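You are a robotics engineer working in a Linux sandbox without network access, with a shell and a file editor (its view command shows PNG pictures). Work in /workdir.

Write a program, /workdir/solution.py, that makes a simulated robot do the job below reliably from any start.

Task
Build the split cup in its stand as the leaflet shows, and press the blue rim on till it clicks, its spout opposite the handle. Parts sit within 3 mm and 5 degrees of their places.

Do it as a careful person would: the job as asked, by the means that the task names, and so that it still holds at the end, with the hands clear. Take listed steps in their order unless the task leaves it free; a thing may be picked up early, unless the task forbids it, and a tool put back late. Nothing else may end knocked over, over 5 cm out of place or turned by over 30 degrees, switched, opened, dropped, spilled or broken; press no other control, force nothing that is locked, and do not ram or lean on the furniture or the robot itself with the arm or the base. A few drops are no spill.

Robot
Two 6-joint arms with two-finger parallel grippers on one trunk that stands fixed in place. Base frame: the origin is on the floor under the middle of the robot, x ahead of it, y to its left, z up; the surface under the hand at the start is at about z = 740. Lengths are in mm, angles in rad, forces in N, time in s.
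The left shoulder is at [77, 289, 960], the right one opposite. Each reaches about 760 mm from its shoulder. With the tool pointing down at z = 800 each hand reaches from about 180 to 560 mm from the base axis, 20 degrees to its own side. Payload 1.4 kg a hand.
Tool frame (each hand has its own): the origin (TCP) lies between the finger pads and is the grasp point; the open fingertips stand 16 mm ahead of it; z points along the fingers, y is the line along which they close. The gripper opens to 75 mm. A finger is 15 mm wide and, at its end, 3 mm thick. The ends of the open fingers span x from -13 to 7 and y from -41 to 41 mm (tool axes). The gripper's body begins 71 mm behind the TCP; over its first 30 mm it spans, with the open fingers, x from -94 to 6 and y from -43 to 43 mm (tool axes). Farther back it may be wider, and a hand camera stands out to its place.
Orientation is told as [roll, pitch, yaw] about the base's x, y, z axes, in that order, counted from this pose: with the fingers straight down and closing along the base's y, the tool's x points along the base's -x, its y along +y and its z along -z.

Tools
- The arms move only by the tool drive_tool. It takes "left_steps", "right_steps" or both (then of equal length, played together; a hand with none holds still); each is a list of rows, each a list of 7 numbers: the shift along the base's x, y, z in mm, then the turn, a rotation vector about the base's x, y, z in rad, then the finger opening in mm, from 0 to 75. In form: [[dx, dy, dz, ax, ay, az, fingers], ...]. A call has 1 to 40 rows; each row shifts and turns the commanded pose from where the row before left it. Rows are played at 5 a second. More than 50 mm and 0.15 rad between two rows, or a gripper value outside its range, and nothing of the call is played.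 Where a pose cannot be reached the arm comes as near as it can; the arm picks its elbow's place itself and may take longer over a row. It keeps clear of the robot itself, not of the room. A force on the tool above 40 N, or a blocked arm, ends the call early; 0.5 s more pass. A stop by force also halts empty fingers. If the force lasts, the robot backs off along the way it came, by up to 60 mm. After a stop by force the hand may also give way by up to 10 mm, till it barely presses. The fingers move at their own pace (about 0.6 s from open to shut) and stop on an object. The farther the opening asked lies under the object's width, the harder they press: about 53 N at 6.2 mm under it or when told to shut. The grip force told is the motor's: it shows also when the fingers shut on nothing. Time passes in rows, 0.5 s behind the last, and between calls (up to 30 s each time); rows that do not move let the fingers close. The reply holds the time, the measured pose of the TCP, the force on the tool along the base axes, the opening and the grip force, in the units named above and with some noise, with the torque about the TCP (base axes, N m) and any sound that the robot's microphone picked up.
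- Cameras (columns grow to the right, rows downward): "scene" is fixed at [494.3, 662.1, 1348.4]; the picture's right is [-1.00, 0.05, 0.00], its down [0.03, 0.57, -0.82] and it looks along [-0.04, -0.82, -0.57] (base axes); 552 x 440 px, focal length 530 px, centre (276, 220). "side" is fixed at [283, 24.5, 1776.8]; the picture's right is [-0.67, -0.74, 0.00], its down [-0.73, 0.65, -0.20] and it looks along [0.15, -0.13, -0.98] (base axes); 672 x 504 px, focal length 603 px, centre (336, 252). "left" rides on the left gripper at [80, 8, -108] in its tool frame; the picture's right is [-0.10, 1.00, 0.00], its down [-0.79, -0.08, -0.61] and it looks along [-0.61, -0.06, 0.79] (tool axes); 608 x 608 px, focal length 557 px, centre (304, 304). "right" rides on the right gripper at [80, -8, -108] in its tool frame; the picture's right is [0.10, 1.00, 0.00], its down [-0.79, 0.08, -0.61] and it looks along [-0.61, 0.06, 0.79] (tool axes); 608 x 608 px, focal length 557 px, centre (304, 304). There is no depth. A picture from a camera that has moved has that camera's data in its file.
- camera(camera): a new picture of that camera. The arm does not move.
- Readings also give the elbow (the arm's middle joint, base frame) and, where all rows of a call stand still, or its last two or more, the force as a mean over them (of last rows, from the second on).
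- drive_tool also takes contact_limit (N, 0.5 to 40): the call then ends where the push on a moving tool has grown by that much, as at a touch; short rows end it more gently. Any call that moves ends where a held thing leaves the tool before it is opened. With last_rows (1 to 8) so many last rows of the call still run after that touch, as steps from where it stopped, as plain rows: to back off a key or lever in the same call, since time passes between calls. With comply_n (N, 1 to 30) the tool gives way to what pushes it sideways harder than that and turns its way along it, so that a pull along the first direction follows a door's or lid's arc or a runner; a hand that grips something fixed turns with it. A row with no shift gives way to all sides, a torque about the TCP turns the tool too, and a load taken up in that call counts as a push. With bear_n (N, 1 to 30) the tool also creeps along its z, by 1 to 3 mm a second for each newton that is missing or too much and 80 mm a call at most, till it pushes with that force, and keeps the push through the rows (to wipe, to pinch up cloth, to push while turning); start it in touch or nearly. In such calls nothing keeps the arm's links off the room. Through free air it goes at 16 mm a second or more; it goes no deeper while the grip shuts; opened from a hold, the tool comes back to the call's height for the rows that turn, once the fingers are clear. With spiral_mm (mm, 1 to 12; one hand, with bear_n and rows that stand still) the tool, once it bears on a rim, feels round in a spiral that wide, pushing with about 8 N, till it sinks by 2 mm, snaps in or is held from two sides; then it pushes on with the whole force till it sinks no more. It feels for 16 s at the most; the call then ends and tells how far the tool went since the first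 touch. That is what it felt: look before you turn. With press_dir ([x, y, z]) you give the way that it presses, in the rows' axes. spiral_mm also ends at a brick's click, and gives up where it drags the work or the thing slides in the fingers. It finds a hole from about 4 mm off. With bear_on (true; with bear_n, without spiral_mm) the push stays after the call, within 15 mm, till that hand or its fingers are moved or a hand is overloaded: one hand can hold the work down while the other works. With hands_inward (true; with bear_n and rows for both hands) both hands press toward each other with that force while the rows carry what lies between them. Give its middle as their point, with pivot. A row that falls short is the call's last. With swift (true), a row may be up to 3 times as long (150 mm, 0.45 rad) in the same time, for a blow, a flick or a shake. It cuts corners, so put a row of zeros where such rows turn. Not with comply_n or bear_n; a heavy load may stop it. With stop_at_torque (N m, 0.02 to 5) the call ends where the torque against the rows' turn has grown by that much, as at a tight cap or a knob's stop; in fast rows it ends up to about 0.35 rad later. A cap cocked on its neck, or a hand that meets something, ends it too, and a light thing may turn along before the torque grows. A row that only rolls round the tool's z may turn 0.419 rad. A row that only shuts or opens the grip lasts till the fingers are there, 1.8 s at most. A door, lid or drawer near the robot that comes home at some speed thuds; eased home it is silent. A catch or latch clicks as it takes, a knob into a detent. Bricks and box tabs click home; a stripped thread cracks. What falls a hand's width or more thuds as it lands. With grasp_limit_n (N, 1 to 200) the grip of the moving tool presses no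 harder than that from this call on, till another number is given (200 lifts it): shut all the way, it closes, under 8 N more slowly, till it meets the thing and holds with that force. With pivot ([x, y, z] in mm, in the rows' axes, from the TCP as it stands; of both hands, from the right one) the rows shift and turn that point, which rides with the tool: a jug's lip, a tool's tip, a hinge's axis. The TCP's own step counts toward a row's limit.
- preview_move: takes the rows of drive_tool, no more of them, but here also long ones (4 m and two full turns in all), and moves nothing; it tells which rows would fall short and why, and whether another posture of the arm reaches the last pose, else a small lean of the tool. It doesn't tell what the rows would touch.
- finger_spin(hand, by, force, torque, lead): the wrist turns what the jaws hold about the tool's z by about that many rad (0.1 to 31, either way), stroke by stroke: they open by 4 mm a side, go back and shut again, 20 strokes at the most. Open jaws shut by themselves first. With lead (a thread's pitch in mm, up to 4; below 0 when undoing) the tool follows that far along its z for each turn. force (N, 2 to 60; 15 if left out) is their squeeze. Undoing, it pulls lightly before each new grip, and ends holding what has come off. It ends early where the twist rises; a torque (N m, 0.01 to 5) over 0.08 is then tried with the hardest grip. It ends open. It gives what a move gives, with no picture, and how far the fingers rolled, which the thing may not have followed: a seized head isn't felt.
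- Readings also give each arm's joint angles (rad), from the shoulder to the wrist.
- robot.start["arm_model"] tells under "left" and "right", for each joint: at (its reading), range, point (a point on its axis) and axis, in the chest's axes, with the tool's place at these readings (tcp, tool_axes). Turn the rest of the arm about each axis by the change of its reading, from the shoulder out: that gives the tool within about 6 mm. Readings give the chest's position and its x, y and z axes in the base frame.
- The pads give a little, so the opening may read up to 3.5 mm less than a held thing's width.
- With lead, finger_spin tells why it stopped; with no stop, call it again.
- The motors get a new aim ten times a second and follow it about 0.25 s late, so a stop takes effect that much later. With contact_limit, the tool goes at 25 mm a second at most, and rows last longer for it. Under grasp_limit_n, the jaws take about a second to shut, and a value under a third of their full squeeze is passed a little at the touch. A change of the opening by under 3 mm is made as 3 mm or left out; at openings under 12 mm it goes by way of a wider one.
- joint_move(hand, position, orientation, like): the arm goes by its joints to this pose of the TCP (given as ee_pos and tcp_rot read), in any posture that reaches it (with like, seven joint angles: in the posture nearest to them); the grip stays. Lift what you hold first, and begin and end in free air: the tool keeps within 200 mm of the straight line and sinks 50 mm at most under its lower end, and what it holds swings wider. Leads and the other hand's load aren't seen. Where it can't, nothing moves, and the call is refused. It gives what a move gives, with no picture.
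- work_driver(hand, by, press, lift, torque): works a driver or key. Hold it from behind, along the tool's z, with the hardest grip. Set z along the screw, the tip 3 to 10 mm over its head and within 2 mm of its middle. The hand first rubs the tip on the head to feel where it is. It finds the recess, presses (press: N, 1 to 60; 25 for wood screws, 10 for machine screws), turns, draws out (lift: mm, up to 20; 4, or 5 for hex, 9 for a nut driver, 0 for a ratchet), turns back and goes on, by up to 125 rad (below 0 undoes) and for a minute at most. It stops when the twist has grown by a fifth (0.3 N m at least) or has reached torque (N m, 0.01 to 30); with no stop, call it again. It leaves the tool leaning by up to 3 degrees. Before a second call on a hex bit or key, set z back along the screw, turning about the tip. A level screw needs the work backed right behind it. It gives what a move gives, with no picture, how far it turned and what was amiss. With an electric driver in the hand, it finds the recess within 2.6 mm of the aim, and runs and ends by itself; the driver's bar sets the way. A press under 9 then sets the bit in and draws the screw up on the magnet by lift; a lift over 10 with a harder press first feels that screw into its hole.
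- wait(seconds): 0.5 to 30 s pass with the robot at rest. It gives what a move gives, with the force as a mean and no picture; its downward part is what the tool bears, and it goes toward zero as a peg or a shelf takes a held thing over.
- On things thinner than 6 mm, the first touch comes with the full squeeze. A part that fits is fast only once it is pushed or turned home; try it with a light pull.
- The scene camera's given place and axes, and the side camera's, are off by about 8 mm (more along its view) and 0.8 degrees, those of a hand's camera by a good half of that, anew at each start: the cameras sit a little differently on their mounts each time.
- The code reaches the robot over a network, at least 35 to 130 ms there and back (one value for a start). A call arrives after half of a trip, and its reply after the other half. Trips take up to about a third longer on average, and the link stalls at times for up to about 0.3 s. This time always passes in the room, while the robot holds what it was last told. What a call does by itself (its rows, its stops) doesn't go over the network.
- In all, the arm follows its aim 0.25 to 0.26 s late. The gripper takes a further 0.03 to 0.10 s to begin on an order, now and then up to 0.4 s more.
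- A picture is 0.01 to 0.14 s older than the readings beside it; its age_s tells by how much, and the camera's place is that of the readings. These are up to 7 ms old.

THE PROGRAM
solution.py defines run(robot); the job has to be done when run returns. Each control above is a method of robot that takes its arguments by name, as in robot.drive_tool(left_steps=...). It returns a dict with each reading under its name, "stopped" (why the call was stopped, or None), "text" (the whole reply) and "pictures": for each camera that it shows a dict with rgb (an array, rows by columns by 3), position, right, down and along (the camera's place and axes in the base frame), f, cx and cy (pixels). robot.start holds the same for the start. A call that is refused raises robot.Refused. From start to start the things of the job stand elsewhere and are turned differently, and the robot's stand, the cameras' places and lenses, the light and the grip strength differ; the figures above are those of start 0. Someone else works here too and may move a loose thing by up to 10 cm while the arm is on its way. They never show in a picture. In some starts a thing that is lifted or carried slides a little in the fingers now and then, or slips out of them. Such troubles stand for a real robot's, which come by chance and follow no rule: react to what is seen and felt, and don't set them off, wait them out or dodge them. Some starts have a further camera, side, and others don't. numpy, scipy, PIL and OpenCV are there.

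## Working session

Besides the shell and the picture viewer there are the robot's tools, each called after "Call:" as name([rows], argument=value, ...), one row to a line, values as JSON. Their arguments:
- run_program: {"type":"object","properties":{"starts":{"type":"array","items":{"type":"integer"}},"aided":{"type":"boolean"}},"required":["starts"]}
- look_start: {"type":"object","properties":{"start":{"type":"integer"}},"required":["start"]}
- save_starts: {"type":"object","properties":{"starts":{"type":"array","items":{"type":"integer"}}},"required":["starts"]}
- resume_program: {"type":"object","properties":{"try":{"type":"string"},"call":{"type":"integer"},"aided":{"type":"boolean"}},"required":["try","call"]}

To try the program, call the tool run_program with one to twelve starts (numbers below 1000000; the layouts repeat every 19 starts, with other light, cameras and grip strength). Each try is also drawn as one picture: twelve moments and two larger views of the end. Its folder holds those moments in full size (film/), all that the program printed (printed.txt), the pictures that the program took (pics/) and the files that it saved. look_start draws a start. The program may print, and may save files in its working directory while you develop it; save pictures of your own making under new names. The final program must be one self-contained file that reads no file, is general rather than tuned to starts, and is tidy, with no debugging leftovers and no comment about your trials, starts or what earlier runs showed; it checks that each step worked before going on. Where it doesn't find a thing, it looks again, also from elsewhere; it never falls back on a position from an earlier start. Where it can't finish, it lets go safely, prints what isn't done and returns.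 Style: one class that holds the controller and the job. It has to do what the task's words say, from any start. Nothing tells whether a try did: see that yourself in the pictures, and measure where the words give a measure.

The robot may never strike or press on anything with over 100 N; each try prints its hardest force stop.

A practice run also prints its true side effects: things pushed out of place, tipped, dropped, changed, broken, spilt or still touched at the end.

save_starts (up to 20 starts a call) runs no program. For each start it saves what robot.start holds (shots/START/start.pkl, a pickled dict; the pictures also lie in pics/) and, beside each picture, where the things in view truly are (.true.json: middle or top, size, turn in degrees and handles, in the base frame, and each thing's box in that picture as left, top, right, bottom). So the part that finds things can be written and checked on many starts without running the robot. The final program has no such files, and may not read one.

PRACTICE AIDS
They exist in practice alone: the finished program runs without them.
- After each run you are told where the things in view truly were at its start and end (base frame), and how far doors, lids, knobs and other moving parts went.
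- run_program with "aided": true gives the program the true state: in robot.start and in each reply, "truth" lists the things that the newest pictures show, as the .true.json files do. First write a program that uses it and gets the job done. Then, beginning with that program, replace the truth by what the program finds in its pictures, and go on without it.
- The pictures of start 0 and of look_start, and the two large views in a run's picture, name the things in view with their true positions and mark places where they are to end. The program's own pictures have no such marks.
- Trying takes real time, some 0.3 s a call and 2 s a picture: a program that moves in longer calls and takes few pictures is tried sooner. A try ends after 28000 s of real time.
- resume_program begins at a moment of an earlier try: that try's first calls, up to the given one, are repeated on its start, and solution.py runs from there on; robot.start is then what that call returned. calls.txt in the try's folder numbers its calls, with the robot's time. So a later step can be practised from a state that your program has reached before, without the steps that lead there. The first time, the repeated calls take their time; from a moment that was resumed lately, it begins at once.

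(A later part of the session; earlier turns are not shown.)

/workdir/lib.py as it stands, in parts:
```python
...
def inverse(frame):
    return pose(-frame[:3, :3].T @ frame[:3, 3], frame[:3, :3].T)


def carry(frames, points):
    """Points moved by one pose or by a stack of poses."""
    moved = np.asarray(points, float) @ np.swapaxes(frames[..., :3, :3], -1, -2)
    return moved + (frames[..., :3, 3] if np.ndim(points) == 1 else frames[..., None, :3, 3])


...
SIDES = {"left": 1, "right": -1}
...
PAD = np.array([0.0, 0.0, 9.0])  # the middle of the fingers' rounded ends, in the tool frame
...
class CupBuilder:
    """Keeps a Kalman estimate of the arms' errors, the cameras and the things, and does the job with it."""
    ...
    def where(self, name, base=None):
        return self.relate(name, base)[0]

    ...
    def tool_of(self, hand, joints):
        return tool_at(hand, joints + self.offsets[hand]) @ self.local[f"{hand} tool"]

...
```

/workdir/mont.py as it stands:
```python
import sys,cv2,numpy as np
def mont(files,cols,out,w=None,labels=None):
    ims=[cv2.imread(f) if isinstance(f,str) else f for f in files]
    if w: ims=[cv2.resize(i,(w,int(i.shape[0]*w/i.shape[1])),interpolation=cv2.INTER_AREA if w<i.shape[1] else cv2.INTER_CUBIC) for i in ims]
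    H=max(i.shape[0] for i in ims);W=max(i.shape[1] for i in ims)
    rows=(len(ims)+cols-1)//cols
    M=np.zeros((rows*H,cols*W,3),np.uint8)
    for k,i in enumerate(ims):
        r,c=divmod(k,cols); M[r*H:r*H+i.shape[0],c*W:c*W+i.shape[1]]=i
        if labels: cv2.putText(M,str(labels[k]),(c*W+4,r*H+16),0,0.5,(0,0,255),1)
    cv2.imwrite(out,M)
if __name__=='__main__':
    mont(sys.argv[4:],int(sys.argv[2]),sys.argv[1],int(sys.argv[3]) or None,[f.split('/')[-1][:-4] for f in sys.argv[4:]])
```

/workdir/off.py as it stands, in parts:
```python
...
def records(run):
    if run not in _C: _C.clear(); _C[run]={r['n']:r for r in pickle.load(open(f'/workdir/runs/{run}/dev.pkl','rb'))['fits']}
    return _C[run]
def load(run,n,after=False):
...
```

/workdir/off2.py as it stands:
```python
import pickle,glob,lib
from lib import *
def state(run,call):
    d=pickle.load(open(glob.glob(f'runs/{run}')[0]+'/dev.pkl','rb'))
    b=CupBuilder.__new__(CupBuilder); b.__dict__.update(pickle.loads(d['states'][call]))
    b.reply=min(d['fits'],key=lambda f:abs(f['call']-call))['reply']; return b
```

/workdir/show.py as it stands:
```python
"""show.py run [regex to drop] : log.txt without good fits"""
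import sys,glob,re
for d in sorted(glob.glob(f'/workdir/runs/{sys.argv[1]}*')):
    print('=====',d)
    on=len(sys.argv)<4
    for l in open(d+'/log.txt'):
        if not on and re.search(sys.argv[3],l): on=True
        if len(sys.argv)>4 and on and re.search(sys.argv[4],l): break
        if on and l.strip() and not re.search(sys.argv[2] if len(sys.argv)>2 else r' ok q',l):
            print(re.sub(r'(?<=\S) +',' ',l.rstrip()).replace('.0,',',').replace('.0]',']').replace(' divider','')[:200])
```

```bash
cd /workdir && cat > t6.py <<'EOF'
from off2 import *
import sys,re
np.set_printoptions(precision=1,suppress=True,linewidth=200)
for run in sorted(sum((glob.glob(f'runs/{a}*') for a in sys.argv[1:]),[])):
    d=pickle.load(open(f'{run}/dev.pkl','rb')); print(run)
    log=open(run+'/log.txt').read()
    print(re.findall(r'< (?:insert|press_home) .*true (.*) err',log)[-3:])
    for c in map(int,re.findall(r'> press_home c(\d+) t\d+ rim',log)):
        b=CupBuilder.__new__(CupBuilder); b.__dict__.update(pickle.loads(d['states'][c]))
        ms=[m for m in d['moves'] if m[7]>c]
        calls=[m[7] for m in ms]; both=[k for k in calls if calls.count(k)==2]
        if not both: continue
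        c0=both[0]; f=max((f for f in d['fits'] if f['call']<c0),key=lambda f:f['call'])
        b.local,b.offsets,b.parent=f['local'],f['offsets'],f['parent']
        R=inverse(b.where('rim'))
        for h in SIDES:
            mm=[m for m in ms if m[0]==h]; i=[m[7] for m in mm].index(c0)
            for m in mm[i-2:i+4]:
                print(' ',h,m[7],'tip',carry(R@b.tool_of(h,m[4]),PAD),'cmd',carry(R@b.tool_of(h,m[3][-1]),PAD),'F',m[5],'lag',((m[3][-1]-m[4])*1000).round())
EOF
python t6.py 022_start32 022_start11 022_start36; grep -B3 -A2 RELAX runs/022*/log.txt | cut -c1-220
```

```text
runs/022_start11
['[471.0, 13.0, 812.0] -90.0 2', '[568.0, 14.0, 861.0] -90.0 0', '[568.0, 15.0, 860.0] -87.0 0']
  left 410 tip [-64.9  -0.5  26.5] cmd [-66.8  -5.5  14.5] F [-1.7, 0.0, 1.9] lag [ 3. 19.  4.  9. -9. 13.]
  left 411 tip [-63.7   1.2  21.3] cmd [-69.3  -1.1   1.8] F [-0.9, 0.0, 3.8] lag [  5.  29.  15. -12.  14. -11.]
  left 412 tip [-62.4   0.4  17.2] cmd [-77.2 -21.  -24.6] F [-0.3, -1.2, 7.0] lag [-0. 55. 21. 55. 43. 15.]
  left 413 tip [-59.   -1.4  10.7] cmd [-83.8 -35.2 -50.6] F [-0.9, -0.7, 11.5] lag [ 4. 79. 40. 74. 64. 23.]
  left 414 tip [-56.9  -1.   11.9] cmd [-59.   -1.4  10.7] F [-1.6, -0.8, 0.3] lag [ 0.  0.  0.  6. 11.  2.]
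  left 417 tip [-57.5  -2.6  69.5] cmd [-58.1   1.2  89.5] F [0.0, -0.3, -2.8] lag [ -0. -26. -23.  14.   9.   2.]
  right 401 tip [64.9  0.3 29. ] cmd [66.7 -0.1 15.4] F [-1.7, 1.5, 3.4] lag [ -4.  30.  -4.  -3.   7. -10.]
  right 402 tip [63.9  0.7 22.2] cmd [66.6 -2.7  3.3] F [-0.8, 0.6, 3.8] lag [-4. 35.  5. -2.  4. 13.]
  right 412 tip [63.6  2.3 18.8] cmd [ 79.3 -18.9 -23.5] F [2.3, 1.6, 8.9] lag [ -0.  54.  28.  47. -35. -16.]
  right 413 tip [63.8  1.9 16.3] cmd [ 88.2 -31.1 -47.8] F [-2.8, -2.1, 14.1] lag [  1.  86.  40.  69. -57. -25.]
  right 414 tip [62.3  3.6 19.8] cmd [63.8  1.9 16.3] F [5.3, 2.1, 2.1] lag [  2.   5.  -2.  11. -11.   0.]
  right 415 tip [62.3  3.1 74.8] cmd [61.7  6.1 96.6] F [0.9, 0.3, -4.3] lag [  2. -23. -39.  34. -11.   0.]
runs/022_start32
['[569.0, -86.0, 861.0] -90.0 0', '[568.0, -84.0, 861.0] -87.0 0', '[569.0, -84.0, 860.0] -86.0 0']
  left 416 tip [-64.    0.3  29.2] cmd [-69.7  -5.8  11.8] F [-2.7, 0.1, 2.3] lag [  6.  24.   5.  20. -10.   7.]
  left 417 tip [-61.6   0.7  20.7] cmd [-65.3  -3.3   1.5] F [0.7, 0.6, 3.5] lag [-2. 26. 12. -1. 15. -7.]
  left 418 tip [-56.2  -2.3   9.7] cmd [-79.6 -20.6 -31.4] F [-2.6, -1.2, 5.1] lag [ 9. 41. 29. 63. 31. 19.]
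  left 419 tip [-54.9  -2.3  10.9] cmd [-56.2  -2.3   9.7] F [-9.2, 6.4, -0.2] lag [0. 1. 0. 3. 6. 2.]
  left 422 tip [-54.5  -1.8  66.4] cmd [-54.9  -0.5  90.7] F [0.1, 0.8, -3.6] lag [  0. -40.  -9.  12.   6.   0.]
  left 423 tip [-54.6  -2.   69. ] cmd [-54.9  -0.5  90.7] F [6.1, -3.9, -1.2] lag [  0. -35.  -9.  10.   6.   0.]
  right 406 tip [66.  -0.3 29.5] cmd [65.3 -0.  43.9] F [5.9, 0.4, -1.8] lag [  4. -25. -13.  22. -10.   5.]
  right 408 tip [64.7  1.2 21.3] cmd [69.  -3.   2.3] F [0.9, -0.3, 4.7] lag [-10.  36.   7.  -4.  13. -17.]
  right 418 tip [63.8  3.3 17.8] cmd [ 74.7 -17.3 -20.4] F [1.7, -0.8, 9.2] lag [  0.  53.  24.  39. -43. -18.]
  right 419 tip [62.2  3.3 18.8] cmd [63.8  3.3 17.8] F [8.0, -0.3, 3.2] lag [ 0.  3. -5.  7. -9. -3.]
  right 420 tip [61.6  3.7 81.7] cmd [ 63.    6.3 103. ] F [0.9, 0.1, -2.9] lag [ -0. -28. -29.  23. -11.  -3.]
  right 421 tip [62.   3.8 86.9] cmd [ 63.    6.3 103. ] F [8.9, -0.7, 0.8] lag [ -0. -17. -29.  21.  -8.  -5.]
  left 437 tip [-64.4  -0.2  28.1] cmd [-62.2  -5.3  17.7] F [2.0, -0.2, 2.6] lag [ -4.  13.  14. -10. -13.  -9.]
  left 438 tip [-63.    1.5  20.9] cmd [-66.4  -4.4   1.1] F [1.0, 0.0, 3.5] lag [-5. 24. 16. -3. 12. 14.]
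  left 439 tip [-58.9  -0.6  10. ] cmd [-82.7 -18.9 -30.7] F [0.9, -1.6, 4.5] lag [ 7. 41. 28. 66. 29. 19.]
  left 440 tip [-58.3  -0.5  10.4] cmd [-58.9  -0.6  10. ] F [2.7, -1.4, 0.9] lag [0. 0. 0. 2. 2. 2.]
  left 443 tip [-57.1   0.4  70.2] cmd [-57.5   0.9  93.4] F [-0.3, -1.0, -4.2] lag [  0. -32. -24.  30.   4.  -0.]
  left 444 tip [-57.1   0.4  75.8] cmd [-57.5   0.9  93.4] F [-2.1, 0.2, -3.4] lag [ -0. -32.  -1.   5.   4.  -0.]
  right 430 tip [65.4  0.  31.2] cmd [61.9 -6.9 18.9] F [-2.6, -1.0, 1.4] lag [  4.  30. -11.  26.  15. -12.]
  right 432 tip [62.5  1.5 21.3] cmd [60.5 -4.6  3.7] F [1.9, -0.9, 4.1] lag [ 4. 35.  1.  8.  2.  6.]
  right 439 tip [62.3  1.4 18.2] cmd [ 71.7 -19.3 -20.8] F [3.1, -1.9, 9.5] lag [  0.  56.  23.  37. -43. -16.]
  right 440 tip [61.2  1.6 18.7] cmd [62.3  1.4 18.2] F [4.1, -1.0, 3.3] lag [ 0.  0.  0.  2. -6. -2.]
  right 441 tip [61.4  0.8 80.2] cmd [ 62.1   3.8 100.6] F [2.9, 0.1, -3.2] lag [ -0. -18. -44.  33.  -6.  -2.]
  right 442 tip [61.4  0.8 84.5] cmd [ 62.1   3.8 100.6] F [-1.0, 0.2, -3.2] lag [  0. -18. -27.  16.  -6.  -2.]
runs/022_start36
['[472.0, -86.0, 812.0] -90.0 2', '[569.0, -85.0, 861.0] -88.0 0', '[570.0, -84.0, 860.0] -87.0 0']
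  left 407 tip [-64.5   0.   30.2] cmd [-58.8  -2.8  20.2] F [-0.2, 0.9, 1.9] lag [ -8.  25.  -7.  -5.  -8. -13.]
  left 408 tip [-62.6  -0.3  21.5] cmd [-63.   -5.8  -0.8] F [0.7, 0.3, 3.8] lag [-9. 37.  4. -4. 13. 14.]
  left 409 tip [-63.2  -1.3  15.9] cmd [-81.5 -21.5 -29.7] F [1.4, -0.8, 5.6] lag [ 0. 54. 28. 51. 26. 15.]
  left 410 tip [-60.9  -2.1   9.6] cmd [-93.5 -36.4 -59.8] F [-1.5, -0.1, 10.4] lag [  3.  87.  33. 101.  45.  25.]
  left 411 tip [-59.6  -1.8  11.8] cmd [-60.9  -2.1   9.6] F [-2.0, -0.9, 0.4] lag [0. 3. 0. 3. 5. 2.]
  left 414 tip [-60.4  -2.6  68. ] cmd [-60.    0.6  89.8] F [-0.6, 0.5, -3.2] lag [  1. -25. -28.  21.   3.   2.]
  right 398 tip [64.7 -0.4 28.6] cmd [63.5  3.2 41.3] F [3.8, 0.9, -0.8] lag [ -1. -20.  -7.  -1.   9.  -9.]
  right 399 tip [66.2  0.2 20.4] cmd [65.6 -2.9  4.2] F [2.7, -0.3, 5.1] lag [  8.  30.   1.  -2. -20.   9.]
  right 409 tip [66.1  0.4 18.4] cmd [ 76.5 -20.5 -20.4] F [0.3, 0.0, 8.1] lag [  0.  56.  25.  35. -43. -15.]
  right 410 tip [65.5  0.6 16.7] cmd [ 82.4 -33.3 -41.9] F [4.0, 0.4, 16.5] lag [  0.  84.  40.  53. -71. -22.]
  right 411 tip [64.4  1.1 19.3] cmd [65.5  0.6 16.7] F [10.0, 0.4, 2.3] lag [  2.   5.  -3.   5. -12.  -2.]
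  right 412 tip [64.4  2.4 80.2] cmd [64.3  6.2 98.4] F [1.1, -0.2, -3.8] lag [  3. -22. -28.  15. -12.  -2.]
runs/022_start18/log.txt-   o100 left handle ok q0.69 e54 s2 [  0.7   0.4   0.7  -0.1  -3.9 -11.3]
runs/022_start18/log.txt-   < reach c270 [-2.1 -1.9  2.5  0.2 -0.6  0.1]
runs/022_start18/log.txt-   o101 left handle ok q0.62 e44 s8 [ 1.6 -0.1 -2.   6.8  3.5  3.1]
runs/022_start18/log.txt:   < relax RELAX left c273
runs/022_start18/log.txt-   < reach c274 [-2.3 -0.4  3.2  0.2 -0.8  0.2]
runs/022_start18/log.txt-   < bear 1 [[-0.4, -0.9, 1.3]]
--
runs/022_start36/log.txt-   o105 left handle ok q0.58 e49 s2 [0.1 1.6 0.5 4.9 0.5 2.5]
runs/022_start36/log.txt-   < reach c288 [-1.3  3.6 -0.1 -0.3 -0.2  0.2]
runs/022_start36/log.txt-   o106 left handle ok q0.49 e27 s3 [ 0.3 -1.4  0.5  1.7  0.  -5.4]
runs/022_start36/log.txt:   < relax RELAX left c291
runs/022_start36/log.txt-   < reach c293 [ 0.2 -0.8 -0.2  0.1  0.1 -0.1]
runs/022_start36/log.txt-   < set_fingers left 0 -> 13.2 60.0
```

```bash
cd /workdir && cat >> t6.py <<'EOF'
            print('   axes x,y,z',((R@b.tool_of(h,mm[i-1][4]))[:3,:3].T*100).round().tolist(),'q',mm[i-1][4].round(2).tolist())
EOF
python t6.py 022 018 | awk '/runs|axes/ {print; next} /^\[/ {print; next} {sub(/cmd.*F/,"F"); sub(/lag.*/,""); n[$1]++; k=(n[$1]-1)%6; if (k>=1 && k<=3) printf "%s |", $0; }' | sed 's/  */ /g' | cut -c1-330 | head -70
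```

```text
runs/018_start0
['[420.0, -35.0, 812.0] -90.0 2', '[518.0, -35.0, 861.0] -89.0 0', '[518.0, -35.0, 860.0] -89.0 0']
 left 358 tip [-64.2 0.6 21.4] F [7.1, -2.5, 6.1] | left 359 tip [-64.5 0.4 20.7] F [2.5, -2.2, 9.0] | left 360 tip [-65.1 -0.1 17.8] F [-0.2, 1.0, 11.5] | axes x,y,z [[29.0, -96.0, -6.0], [-89.0, -24.0, -38.0], [35.0, 17.0, -92.0]] q [-0.41, 0.85, 1.09, 0.86, -0.28, -0.76]
 right 352 tip [63.4 -1.7 22. ] F [0.1, 0.6, 3.9] | right 359 tip [63.8 -0.8 19.3] F [0.2, -0.2, 9.4] | right 360 tip [64.3 -1.3 17.5] F [-2.1, -0.6, 10.8] | axes x,y,z [[-29.0, -95.0, -12.0], [-94.0, 27.0, 22.0], [-17.0, 17.0, -97.0]] q [0.33, 0.8, 1.14, 0.95, 0.15, 0.63]Traceback (most recent call last):
  File "/workdir/t6.py", line 5, in <module>
    d=pickle.load(open(f'{run}/dev.pkl','rb')); print(run)
                  ~~~~^^^^^^^^^^^^^^^^^^^^^^^
FileNotFoundError: [Errno 2] No such file or directory: 'runs/018_start1/dev.pkl'
```

```bash
cd /workdir && sed -i 's|^    d=pickle.load(open(f.{run}/dev.pkl.,.rb.)); print(run)|    if not glob.glob(run+"/dev.pkl"): continue\n&|' t6.py && python t6.py 022 018 | awk '/runs|axes/ {print; next} /^\[/ {sub(/^[^\047]*\047[^\047]*\047/,""); print; next} {sub(/cmd.*/,""); n[$1]++; k=(n[$1]-1)%6; sub(/^.*tip/,""); if (k>=1 && k<=4) printf "%s", $0; }' | sed 's/  */ /g; s/\.0,/,/g; s/\.0\]/]/g' | cut -c1-230 | head -70
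```

```text
runs/018_start0
, '[518, -35, 861] -89.0 0', '[518, -35, 860] -89.0 0']
 [-64.2 0.6 21.4] [-64.5 0.4 20.7] [-65.1 -0.1 17.8] [-64.1 -0.7 19.5] axes x,y,z [[29, -96, -6], [-89, -24, -38], [35, 17, -92]] q [-0.41, 0.85, 1.09, 0.86, -0.28, -0.76]
 [63.4 -1.7 22. ] [63.8 -0.8 19.3] [64.3 -1.3 17.5] [63.4 -1.2 19.6] axes x,y,z [[-29, -95, -12], [-94, 27, 22], [-17, 17, -97]] q [0.33, 0.8, 1.14, 0.95, 0.15, 0.63]
runs/018_start13
, '[569, -86, 861] -90.0 0', '[569, -85, 860] -88.0 0']
 [-62.7 4. 21.2] [-56.7 -1.5 9.6] [-54.6 -2.1 4.4] [-53.4 -1.5 7.2] axes x,y,z [[38, -87, -31], [-87, -22, -45], [33, 43, -84]] q [-0.51, 0.9, 1.04, 0.58, -0.05, -0.85]
 [65.6 0.6 21.6] [65.1 1.8 19.8] [65.6 2.2 18.6] [64.5 2.3 21. ] axes x,y,z [[-34, -93, -15], [-88, 26, 39], [-32, 26, -91]] q [0.14, 0.86, 1.08, 0.86, 0.33, 0.48]
runs/018_start14
, '[519, -85, 861] -90.0 0', '[519, -85, 860] -90.0 0']
 [-64.5 0.9 21.6] [-64.1 1.6 18.6] [-63.9 1. 15.1] [-62.4 1.1 18.2] axes x,y,z [[32, -94, -14], [-88, -23, -41], [35, 26, -90]] q [-0.53, 0.83, 1.12, 0.7, -0.16, -0.83]
 [64.2 0.2 20.6] [64. 0.3 19.4] [64.9 -0.9 17.5] [64.1 -0.5 20.1] axes x,y,z [[-30, -95, -12], [-94, 27, 21], [-17, 17, -97]] q [0.24, 0.74, 1.24, 0.92, 0.1, 0.58]
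runs/018_start16
, '[517, -86, 861] -89.0 0', '[518, -86, 860] -89.0 0']
 [-65.9 3.6 21.9] [-67.1 3.7 18.1] [-67.1 3.7 16.9] [-65.4 3.5 18.2] axes x,y,z [[33, -93, -16], [-88, -25, -40], [34, 27, -90]] q [-0.5, 0.91, 0.98, 0.85, -0.15, -0.91]
 [64.6 0.2 20.6] [64. -0. 19.4] [64.8 -0.4 16.9] [64. -0.8 18.4] axes x,y,z [[-28, -95, -12], [-95, 26, 20], [-16, 17, -97]] q [0.24, 0.74, 1.24, 0.91, 0.14, 0.47]
runs/018_start5
, '[518, -36, 861] -89.0 0', '[518, -36, 860] -89.0 0']
 [-65.1 -1.2 20.4] [-65.9 -1. 18.2] [-66. -1.2 17. ] [-65.1 -1.3 18.9] axes x,y,z [[28, -96, -6], [-89, -24, -38], [35, 16, -92]] q [-0.4, 0.85, 1.09, 0.86, -0.28, -0.74]
 [65.8 0.6 20.8] [67. 0.9 19.6] [67.4 1. 17.9] [66.8 0.5 19. ] axes x,y,z [[-30, -95, -12], [-94, 27, 20], [-16, 18, -97]] q [0.33, 0.82, 1.1, 0.98, 0.12, 0.61]
runs/018_start7
, '[517, -35, 861] -90.0 0', '[518, -34, 860] -88.0 0']
 [-65.2 0.9 21.2] [-66.1 0.5 19.3] [-66.6 0.3 16.9] [-65.2 0.3 18.5] axes x,y,z [[31, -94, -15], [-89, -23, -40], [34, 26, -90]] q [-0.42, 0.81, 1.18, 0.78, -0.22, -0.69]
 [65.8 -0.8 19.8] [65.4 0.6 19.1] [66. 0.3 18.4] [64.6 0.7 19.7] axes x,y,z [[-33, -94, -7], [-88, 28, 37], [-33, 18, -93]] q [0.26, 0.86, 1.09, 0.99, 0.28, 0.6]
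runs/018_start9
, '[519, -36, 861] -89.0 0', '[519, -36, 860] -89.0 0']
 [-63.6 2.8 21.1] [-64.7 2.9 19.6] [-65.6 2.8 17.3] [-64.2 2.9 18.6] axes x,y,z [[31, -94, -15], [-89, -23, -40], [34, 26, -90]] q [-0.4, 0.82, 1.16, 0.8, -0.24, -0.8]
 [63.8 -0.1 20.5] [64.6 -0.6 19.2] [64.8 -1.3 16.8] [63.4 -1.3 17.4] axes x,y,z [[-32, -95, -7], [-89, 27, 37], [-34, 18, -93]] q [0.27, 0.85, 1.1, 0.96, 0.3, 0.54]
runs/022_start11
, '[568, 14, 861] -90.0 0', '[568, 15, 860] -87.0 0']
 [-63.7 1.2 21.3] [-62.4 0.4 17.2] [-59. -1.4 10.7] [-56.9 -1. 11.9] axes x,y,z [[42, -86, -30], [-85, -27, -44], [30, 44, -85]] q [-0.3, 0.78, 1.26, 0.59, -0.19, -0.73]
 [63.9 0.7 22.2] [63.6 2.3 18.8] [63.8 1.9 16.3] [62.3 3.6 19.8] axes x,y,z [[-34, -89, -30], [-88, 19, 44], [-33, 42, -85]] q [0.39, 0.71, 1.36, 0.41, 0.14, 0.71]
runs/022_start18
, '[518, -34, 861] -88.0 0', '[518, -34, 860] -88.0 0']
 [-64.1 0.8 21.2] [-64.7 0.8 19.1] [-65. 0.4 16.4] [-64.2 -0. 19. ] axes x,y,z [[29, -95, -14], [-89, -21, -40], [35, 25, -91]] q [-0.43, 0.73, 1.31, 0.66, -0.22, -0.77]
 [63.2 -1. 19.4] [63.2 -0.5 17.8] [63.7 -1. 14.9] [62.6 -1.6 17.4] axes x,y,z [[-34, -94, -7], [-88, 29, 37], [-33, 19, -93]] q [0.29, 0.73, 1.29, 0.78, 0.29, 0.6]
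runs/022_start21
, '[518, 16, 861] -87.0 0', '[518, 16, 860] -87.0 0']
 [-64.1 2.8 21. ] [-64.4 3. 19.7] [-65.3 2.2 17.8] [-64.4 2.2 19.2] axes x,y,z [[28, -95, -16], [-89, -20, -40], [35, 25, -90]] q [-0.35, 0.68, 1.39, 0.66, -0.2, -0.67]
 [63.4 -0.2 21.3] [63.8 0.5 17.8] [63.9 0.2 15.4] [62.6 0.3 17.6] axes x,y,z [[-38, -91, -15], [-87, 30, 40], [-32, 28, -90]] q [0.36, 0.74, 1.3, 0.7, 0.29, 0.77]
runs/022_start25
, '[570, 16, 861] -91.0 0', '[570, 16, 860] -89.0 0']
 [-64.2 1.5 21.3] [-64.9 1.3 19.1] [-65.2 1.4 16.6] [-64.1 0.9 19.4] axes x,y,z [[35, -91, -22], [-88, -24, -42], [32, 34, -88]] q [-0.31, 0.78, 1.22, 0.62, -0.21, -0.69]
 [64.2 1.6 22.3] [64.7 2.8 19.4] [65. 2.9 16.9] [64.3 3.3 19.3] axes x,y,z [[-39, -87, -30], [-86, 24, 44], [-32, 43, -85]] q [0.36, 0.78, 1.25, 0.54, 0.18, 0.77]
runs/022_start27
, '[519, 65, 861] -91.0 0', '[518, 65, 860] -91.0 0']
 [-64.2 -0.4 21.1] [-64.8 -0.7 19.8] [-65.5 -0.5 18.4] [-64.3 -0.9 19. ] axes x,y,z [[34, -93, -15], [-88, -26, -40], [34, 27, -90]] q [-0.21, 0.69, 1.38, 0.74, -0.28, -0.6]
 [63.9 1.7 20.6] [64.4 1. 17.6] [64.5 0.9 16.1] [63.5 0.8 17. ] axes x,y,z [[-34, -91, -23], [-88, 22, 43], [-34, 35, -88]] q [0.49, 0.76, 1.27, 0.62, 0.14, 0.83]
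runs/022_start31
, '[568, -85, 861] -89.0 0', '[568, -85, 860] -88.0 0']
 [-65.3 2.2 22.4] [-66. 2.7 19.6] [-65.5 3.8 16.2] [-63.6 3.8 18. ] axes x,y,z [[62, -78, -8], [-64, -45, -62], [45, 43, -78]] q [-0.44, 0.87, 1.2, 0.46, -0.21, -1.18]
 [64.3 0.3 22.6] [64.7 0.7 20.3] [65. 0.7 17.8] [63.5 0.6 19.9] axes x,y,z [[-35, -91, -23], [-88, 24, 41], [-32, 34, -88]] q [0.15, 0.76, 1.26, 0.68, 0.31, 0.47]
runs/022_start32
, '[568, -84, 861] -87.0 0', '[569, -84, 860] -86.0 0']
 [-61.6 0.7 20.7] [-56.2 -2.3 9.7] [-54.9 -2.3 10.9] [-54.5 -1.8 66.4] axes x,y,z [[40, -84, -37], [-86, -20, -47], [32, 50, -80]] q [-0.53, 0.83, 1.2, 0.44, -0.01, -0.85]
 [64.7 1.2 21.3] [63.8 3.3 17.8] [62.2 3.3 18.8] [61.6 3.7 81.7] axes x,y,z [[-37, -90, -23], [-87, 25, 42], [-32, 36, -88]] q [0.15, 0.76, 1.28, 0.66, 0.31, 0.52]
 [-63. 1.5 20.9] [-58.9 -0.6 10. ] [-58.3 -0.5 10.4] [-57.1 0.4 70.2] axes x,y,z [[35, -86, -37], [-87, -15, -46], [34, 49, -80]] q [-0.53, 0.8, 1.24, 0.42, -0, -0.86]
 [62.5 1.5 21.3] [62.3 1.4 18.2] [61.2 1.6 18.7] [61.4 0.8 80.2] axes x,y,z [[-42, -88, -23], [-85, 30, 43], [-31, 38, -87]] q [0.15, 0.77, 1.26, 0.66, 0.31, 0.51]
runs/022_start36
, '[569, -85, 861] -88.0 0', '[570, -84, 860] -87.0 0']
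 [-62.6 -0.3 21.5] [-63.2 -1.3 15.9] [-60.9 -2.1 9.6] [-59.6 -1.8 11.8] axes x,y,z [[37, -86, -36], [-87, -18, -46], [33, 48, -81]] q [-0.52, 0.8, 1.23, 0.42, -0.02, -0.93]
 [66.2 0.2 20.4] [66.1 0.4 18.4] [65.5 0.6 16.7] [64.4 1.1 19.3] axes x,y,z [[-41, -89, -22], [-86, 29, 41], [-30, 36, -88]] q [0.17, 0.78, 1.23, 0.71, 0.24, 0.6]
```

```bash
cd /workdir && python show.py 022_start21 'reach c|set_fing' '> place.* rim' '> press_home' | cut -c1-150
```

```text
===== /workdir/runs/022_start21
 > place c268 t365 rim
  < plan right grip101 dir [ -2. 65. -76.] spot None
  > take c268 t365 rim
   o108 right rim ok q0.53 e41 s3 [ 1.6 -0.4 -0.2 15.3 -13.6 0.6]
   o109 right rim ok q0.56 e53 s1 [-0.1 1. -0.1 6.7 -1.3 -5. ]
   o110 right rim ok q0.51 e31 s2 [ 0.4 0.5 0.7 2.3 0.8 -3.2]
   < straight c279 [3.7 0. 6.6] F[1.5, -0.4, -4.1]
   o111 right rim ok q0.58 e70 s1 [-0.9 2.8 0.1 0.2 0.8 31.4]
   < holds True w12.2 off [ 218. 114.6 -51.5 -27.5 40.4 1578.1] true [623, -189, 807] 2.0 2 err [-3. 1.1 -4.3]
  < take True [ 620. -187.9 802.7] true [623, -189, 807] 2.0 2 err [-3. 1.1 -4.3]
  > insert c281 t384 rim
   o112 left stand ok q0.58 e37 s1 [ 0.4 -0.5 -0.7 2.7 -2.7 -0.2]
   o112 left cup ok q0.65 e58 s1 [-1.3 -1. 0.6 -2.6 2. 5.4]
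   o113 right stand ok q0.81 e10 s1 [ 0.8 0.7 0.6 2.7 -1.2 -2.8]
   o113 right cup ok q0.55 e33 s4 [ 0.3 1.4 -1.2 2.8 8.1 16.8]
   o112 left rim ok q0.72 e41 s1 [-0.5 -0.6 -0.5 6.4 -6. 0.7]
   o113 right rim ok q0.62 e84 s1 [0.1 0.1 0.2 0.5 5.2 4. ]
   < holds True w12.1 off [-7.9 1.8 34.2 21.2 11.8 -8.1] true [519, 24, 894] -87.0 1 err [-3.1 -2.7 -2.9]
   o114 left stand ok q0.59 e44 s0 [ 0.5 0.4 -0.4 2.3 -3.2 0.6]
   o114 left cup ok q0.69 e61 s1 [-1. -0.8 0.4 3.6 -0.2 -4.6]
   o115 right stand ok q0.70 e18 s3 [-1. 0.3 1.5 5.7 5.2 -0.3]
   o115 right cup ok q0.69 e73 s2 [-0.2 -0.3 0.7 8.6 -3.1 1.2]
   o114 left rim ok q0.70 e35 s3 [ -1.6 -1.7 0.5 16.5 -12.4 0.5]
   o115 right rim ok q0.59 e69 s3 [-0.1 0.2 1. 8.2 -0.8 4.2]
   < holds True w12.1 off [ 0.9 0.3 15.6 8.7 5.2 8.6] true [518, 16, 875] -87.0 1 err [-3.4 -2.9 -2.9]
   < straight c293 [ 0.5 0.2 -2.6] F[0, 1.4, 3.7]
   o116 left stand ok q0.60 e37 s0 [ 0.5 0.7 -0.6 1.6 -0.9 0.7]
   o116 left cup ok q0.75 e28 s0 [-0.7 -0.7 0.4 -0.7 -0.7 -0.3]
   o117 right stand ok q0.68 e27 s5 [-0.3 -1.4 -0.6 -6.9 -2.3 0.6]
   o117 right cup ok q0.60 e29 s2 [-0.2 0.9 -1. -0.8 -2.4 1. ]
   o116 left rim ok q0.81 e30 s1 [ 0.3 1.1 0.1 -3. -2.3 0.6]
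   o117 right rim ok q0.66 e66 s1 [-0.1 -0.3 0. 6.5 -1.3 2.2]
   < holds True w12.1 off [ 0.8 0.8 0.9 6.8 -1. 2.7] true [518, 16, 861] -87.0 0 err [-3.1 -2.5 -3.6]
   > let_go c295 t408
    < straight c298 [-0.9 -0.3 -3. ] F[-0.1, 1.5, -4]
  < insert None [514.7 13.3 857.3] true [518, 16, 861] -87.0 0 err [-3.3 -2.7 -3.7]
  o118 left stand ok q0.58 e52 s0 [ 0.7 0.4 -0.3 2. -2. -2.4]
  o118 left cup ok q0.65 e33 s0 [-0.3 -0.6 0.4 0. 2.4 7.2]
  o118 left rim ok q0.71 e76 s1 [ 2.4 2.6 -1.2 -5.1 -8.6 13. ]
  o119 right cup BAD q0.40 e5 s2 [ 2.1 -1.3 -0.4 0.3 -5.6 4.8]
  o119 right rim ok q0.55 e40 s1 [-0.7 -1.3 -0.1 3.9 0.3 -5.8]
  < inspect True off [ 1.9 1.5 0.3 4.8 -8.6 9.8] true [518, 16, 861] -87.0 0 err [-2.4 -3.5 -4.2]
```

```bash
cd /workdir && R=runs/022_start21 && python mont.py v/m.png 2 608 $R/o114* $R/o115* $R/o118* $R/o119* && ls $R/o12*
```

```text
runs/022_start21/o120_right.jpg
runs/022_start21/o121_right.jpg
runs/022_start21/o122_left.jpg
runs/022_start21/o123_left.jpg
runs/022_start21/o124_left.jpg
runs/022_start21/o125_right.jpg
```

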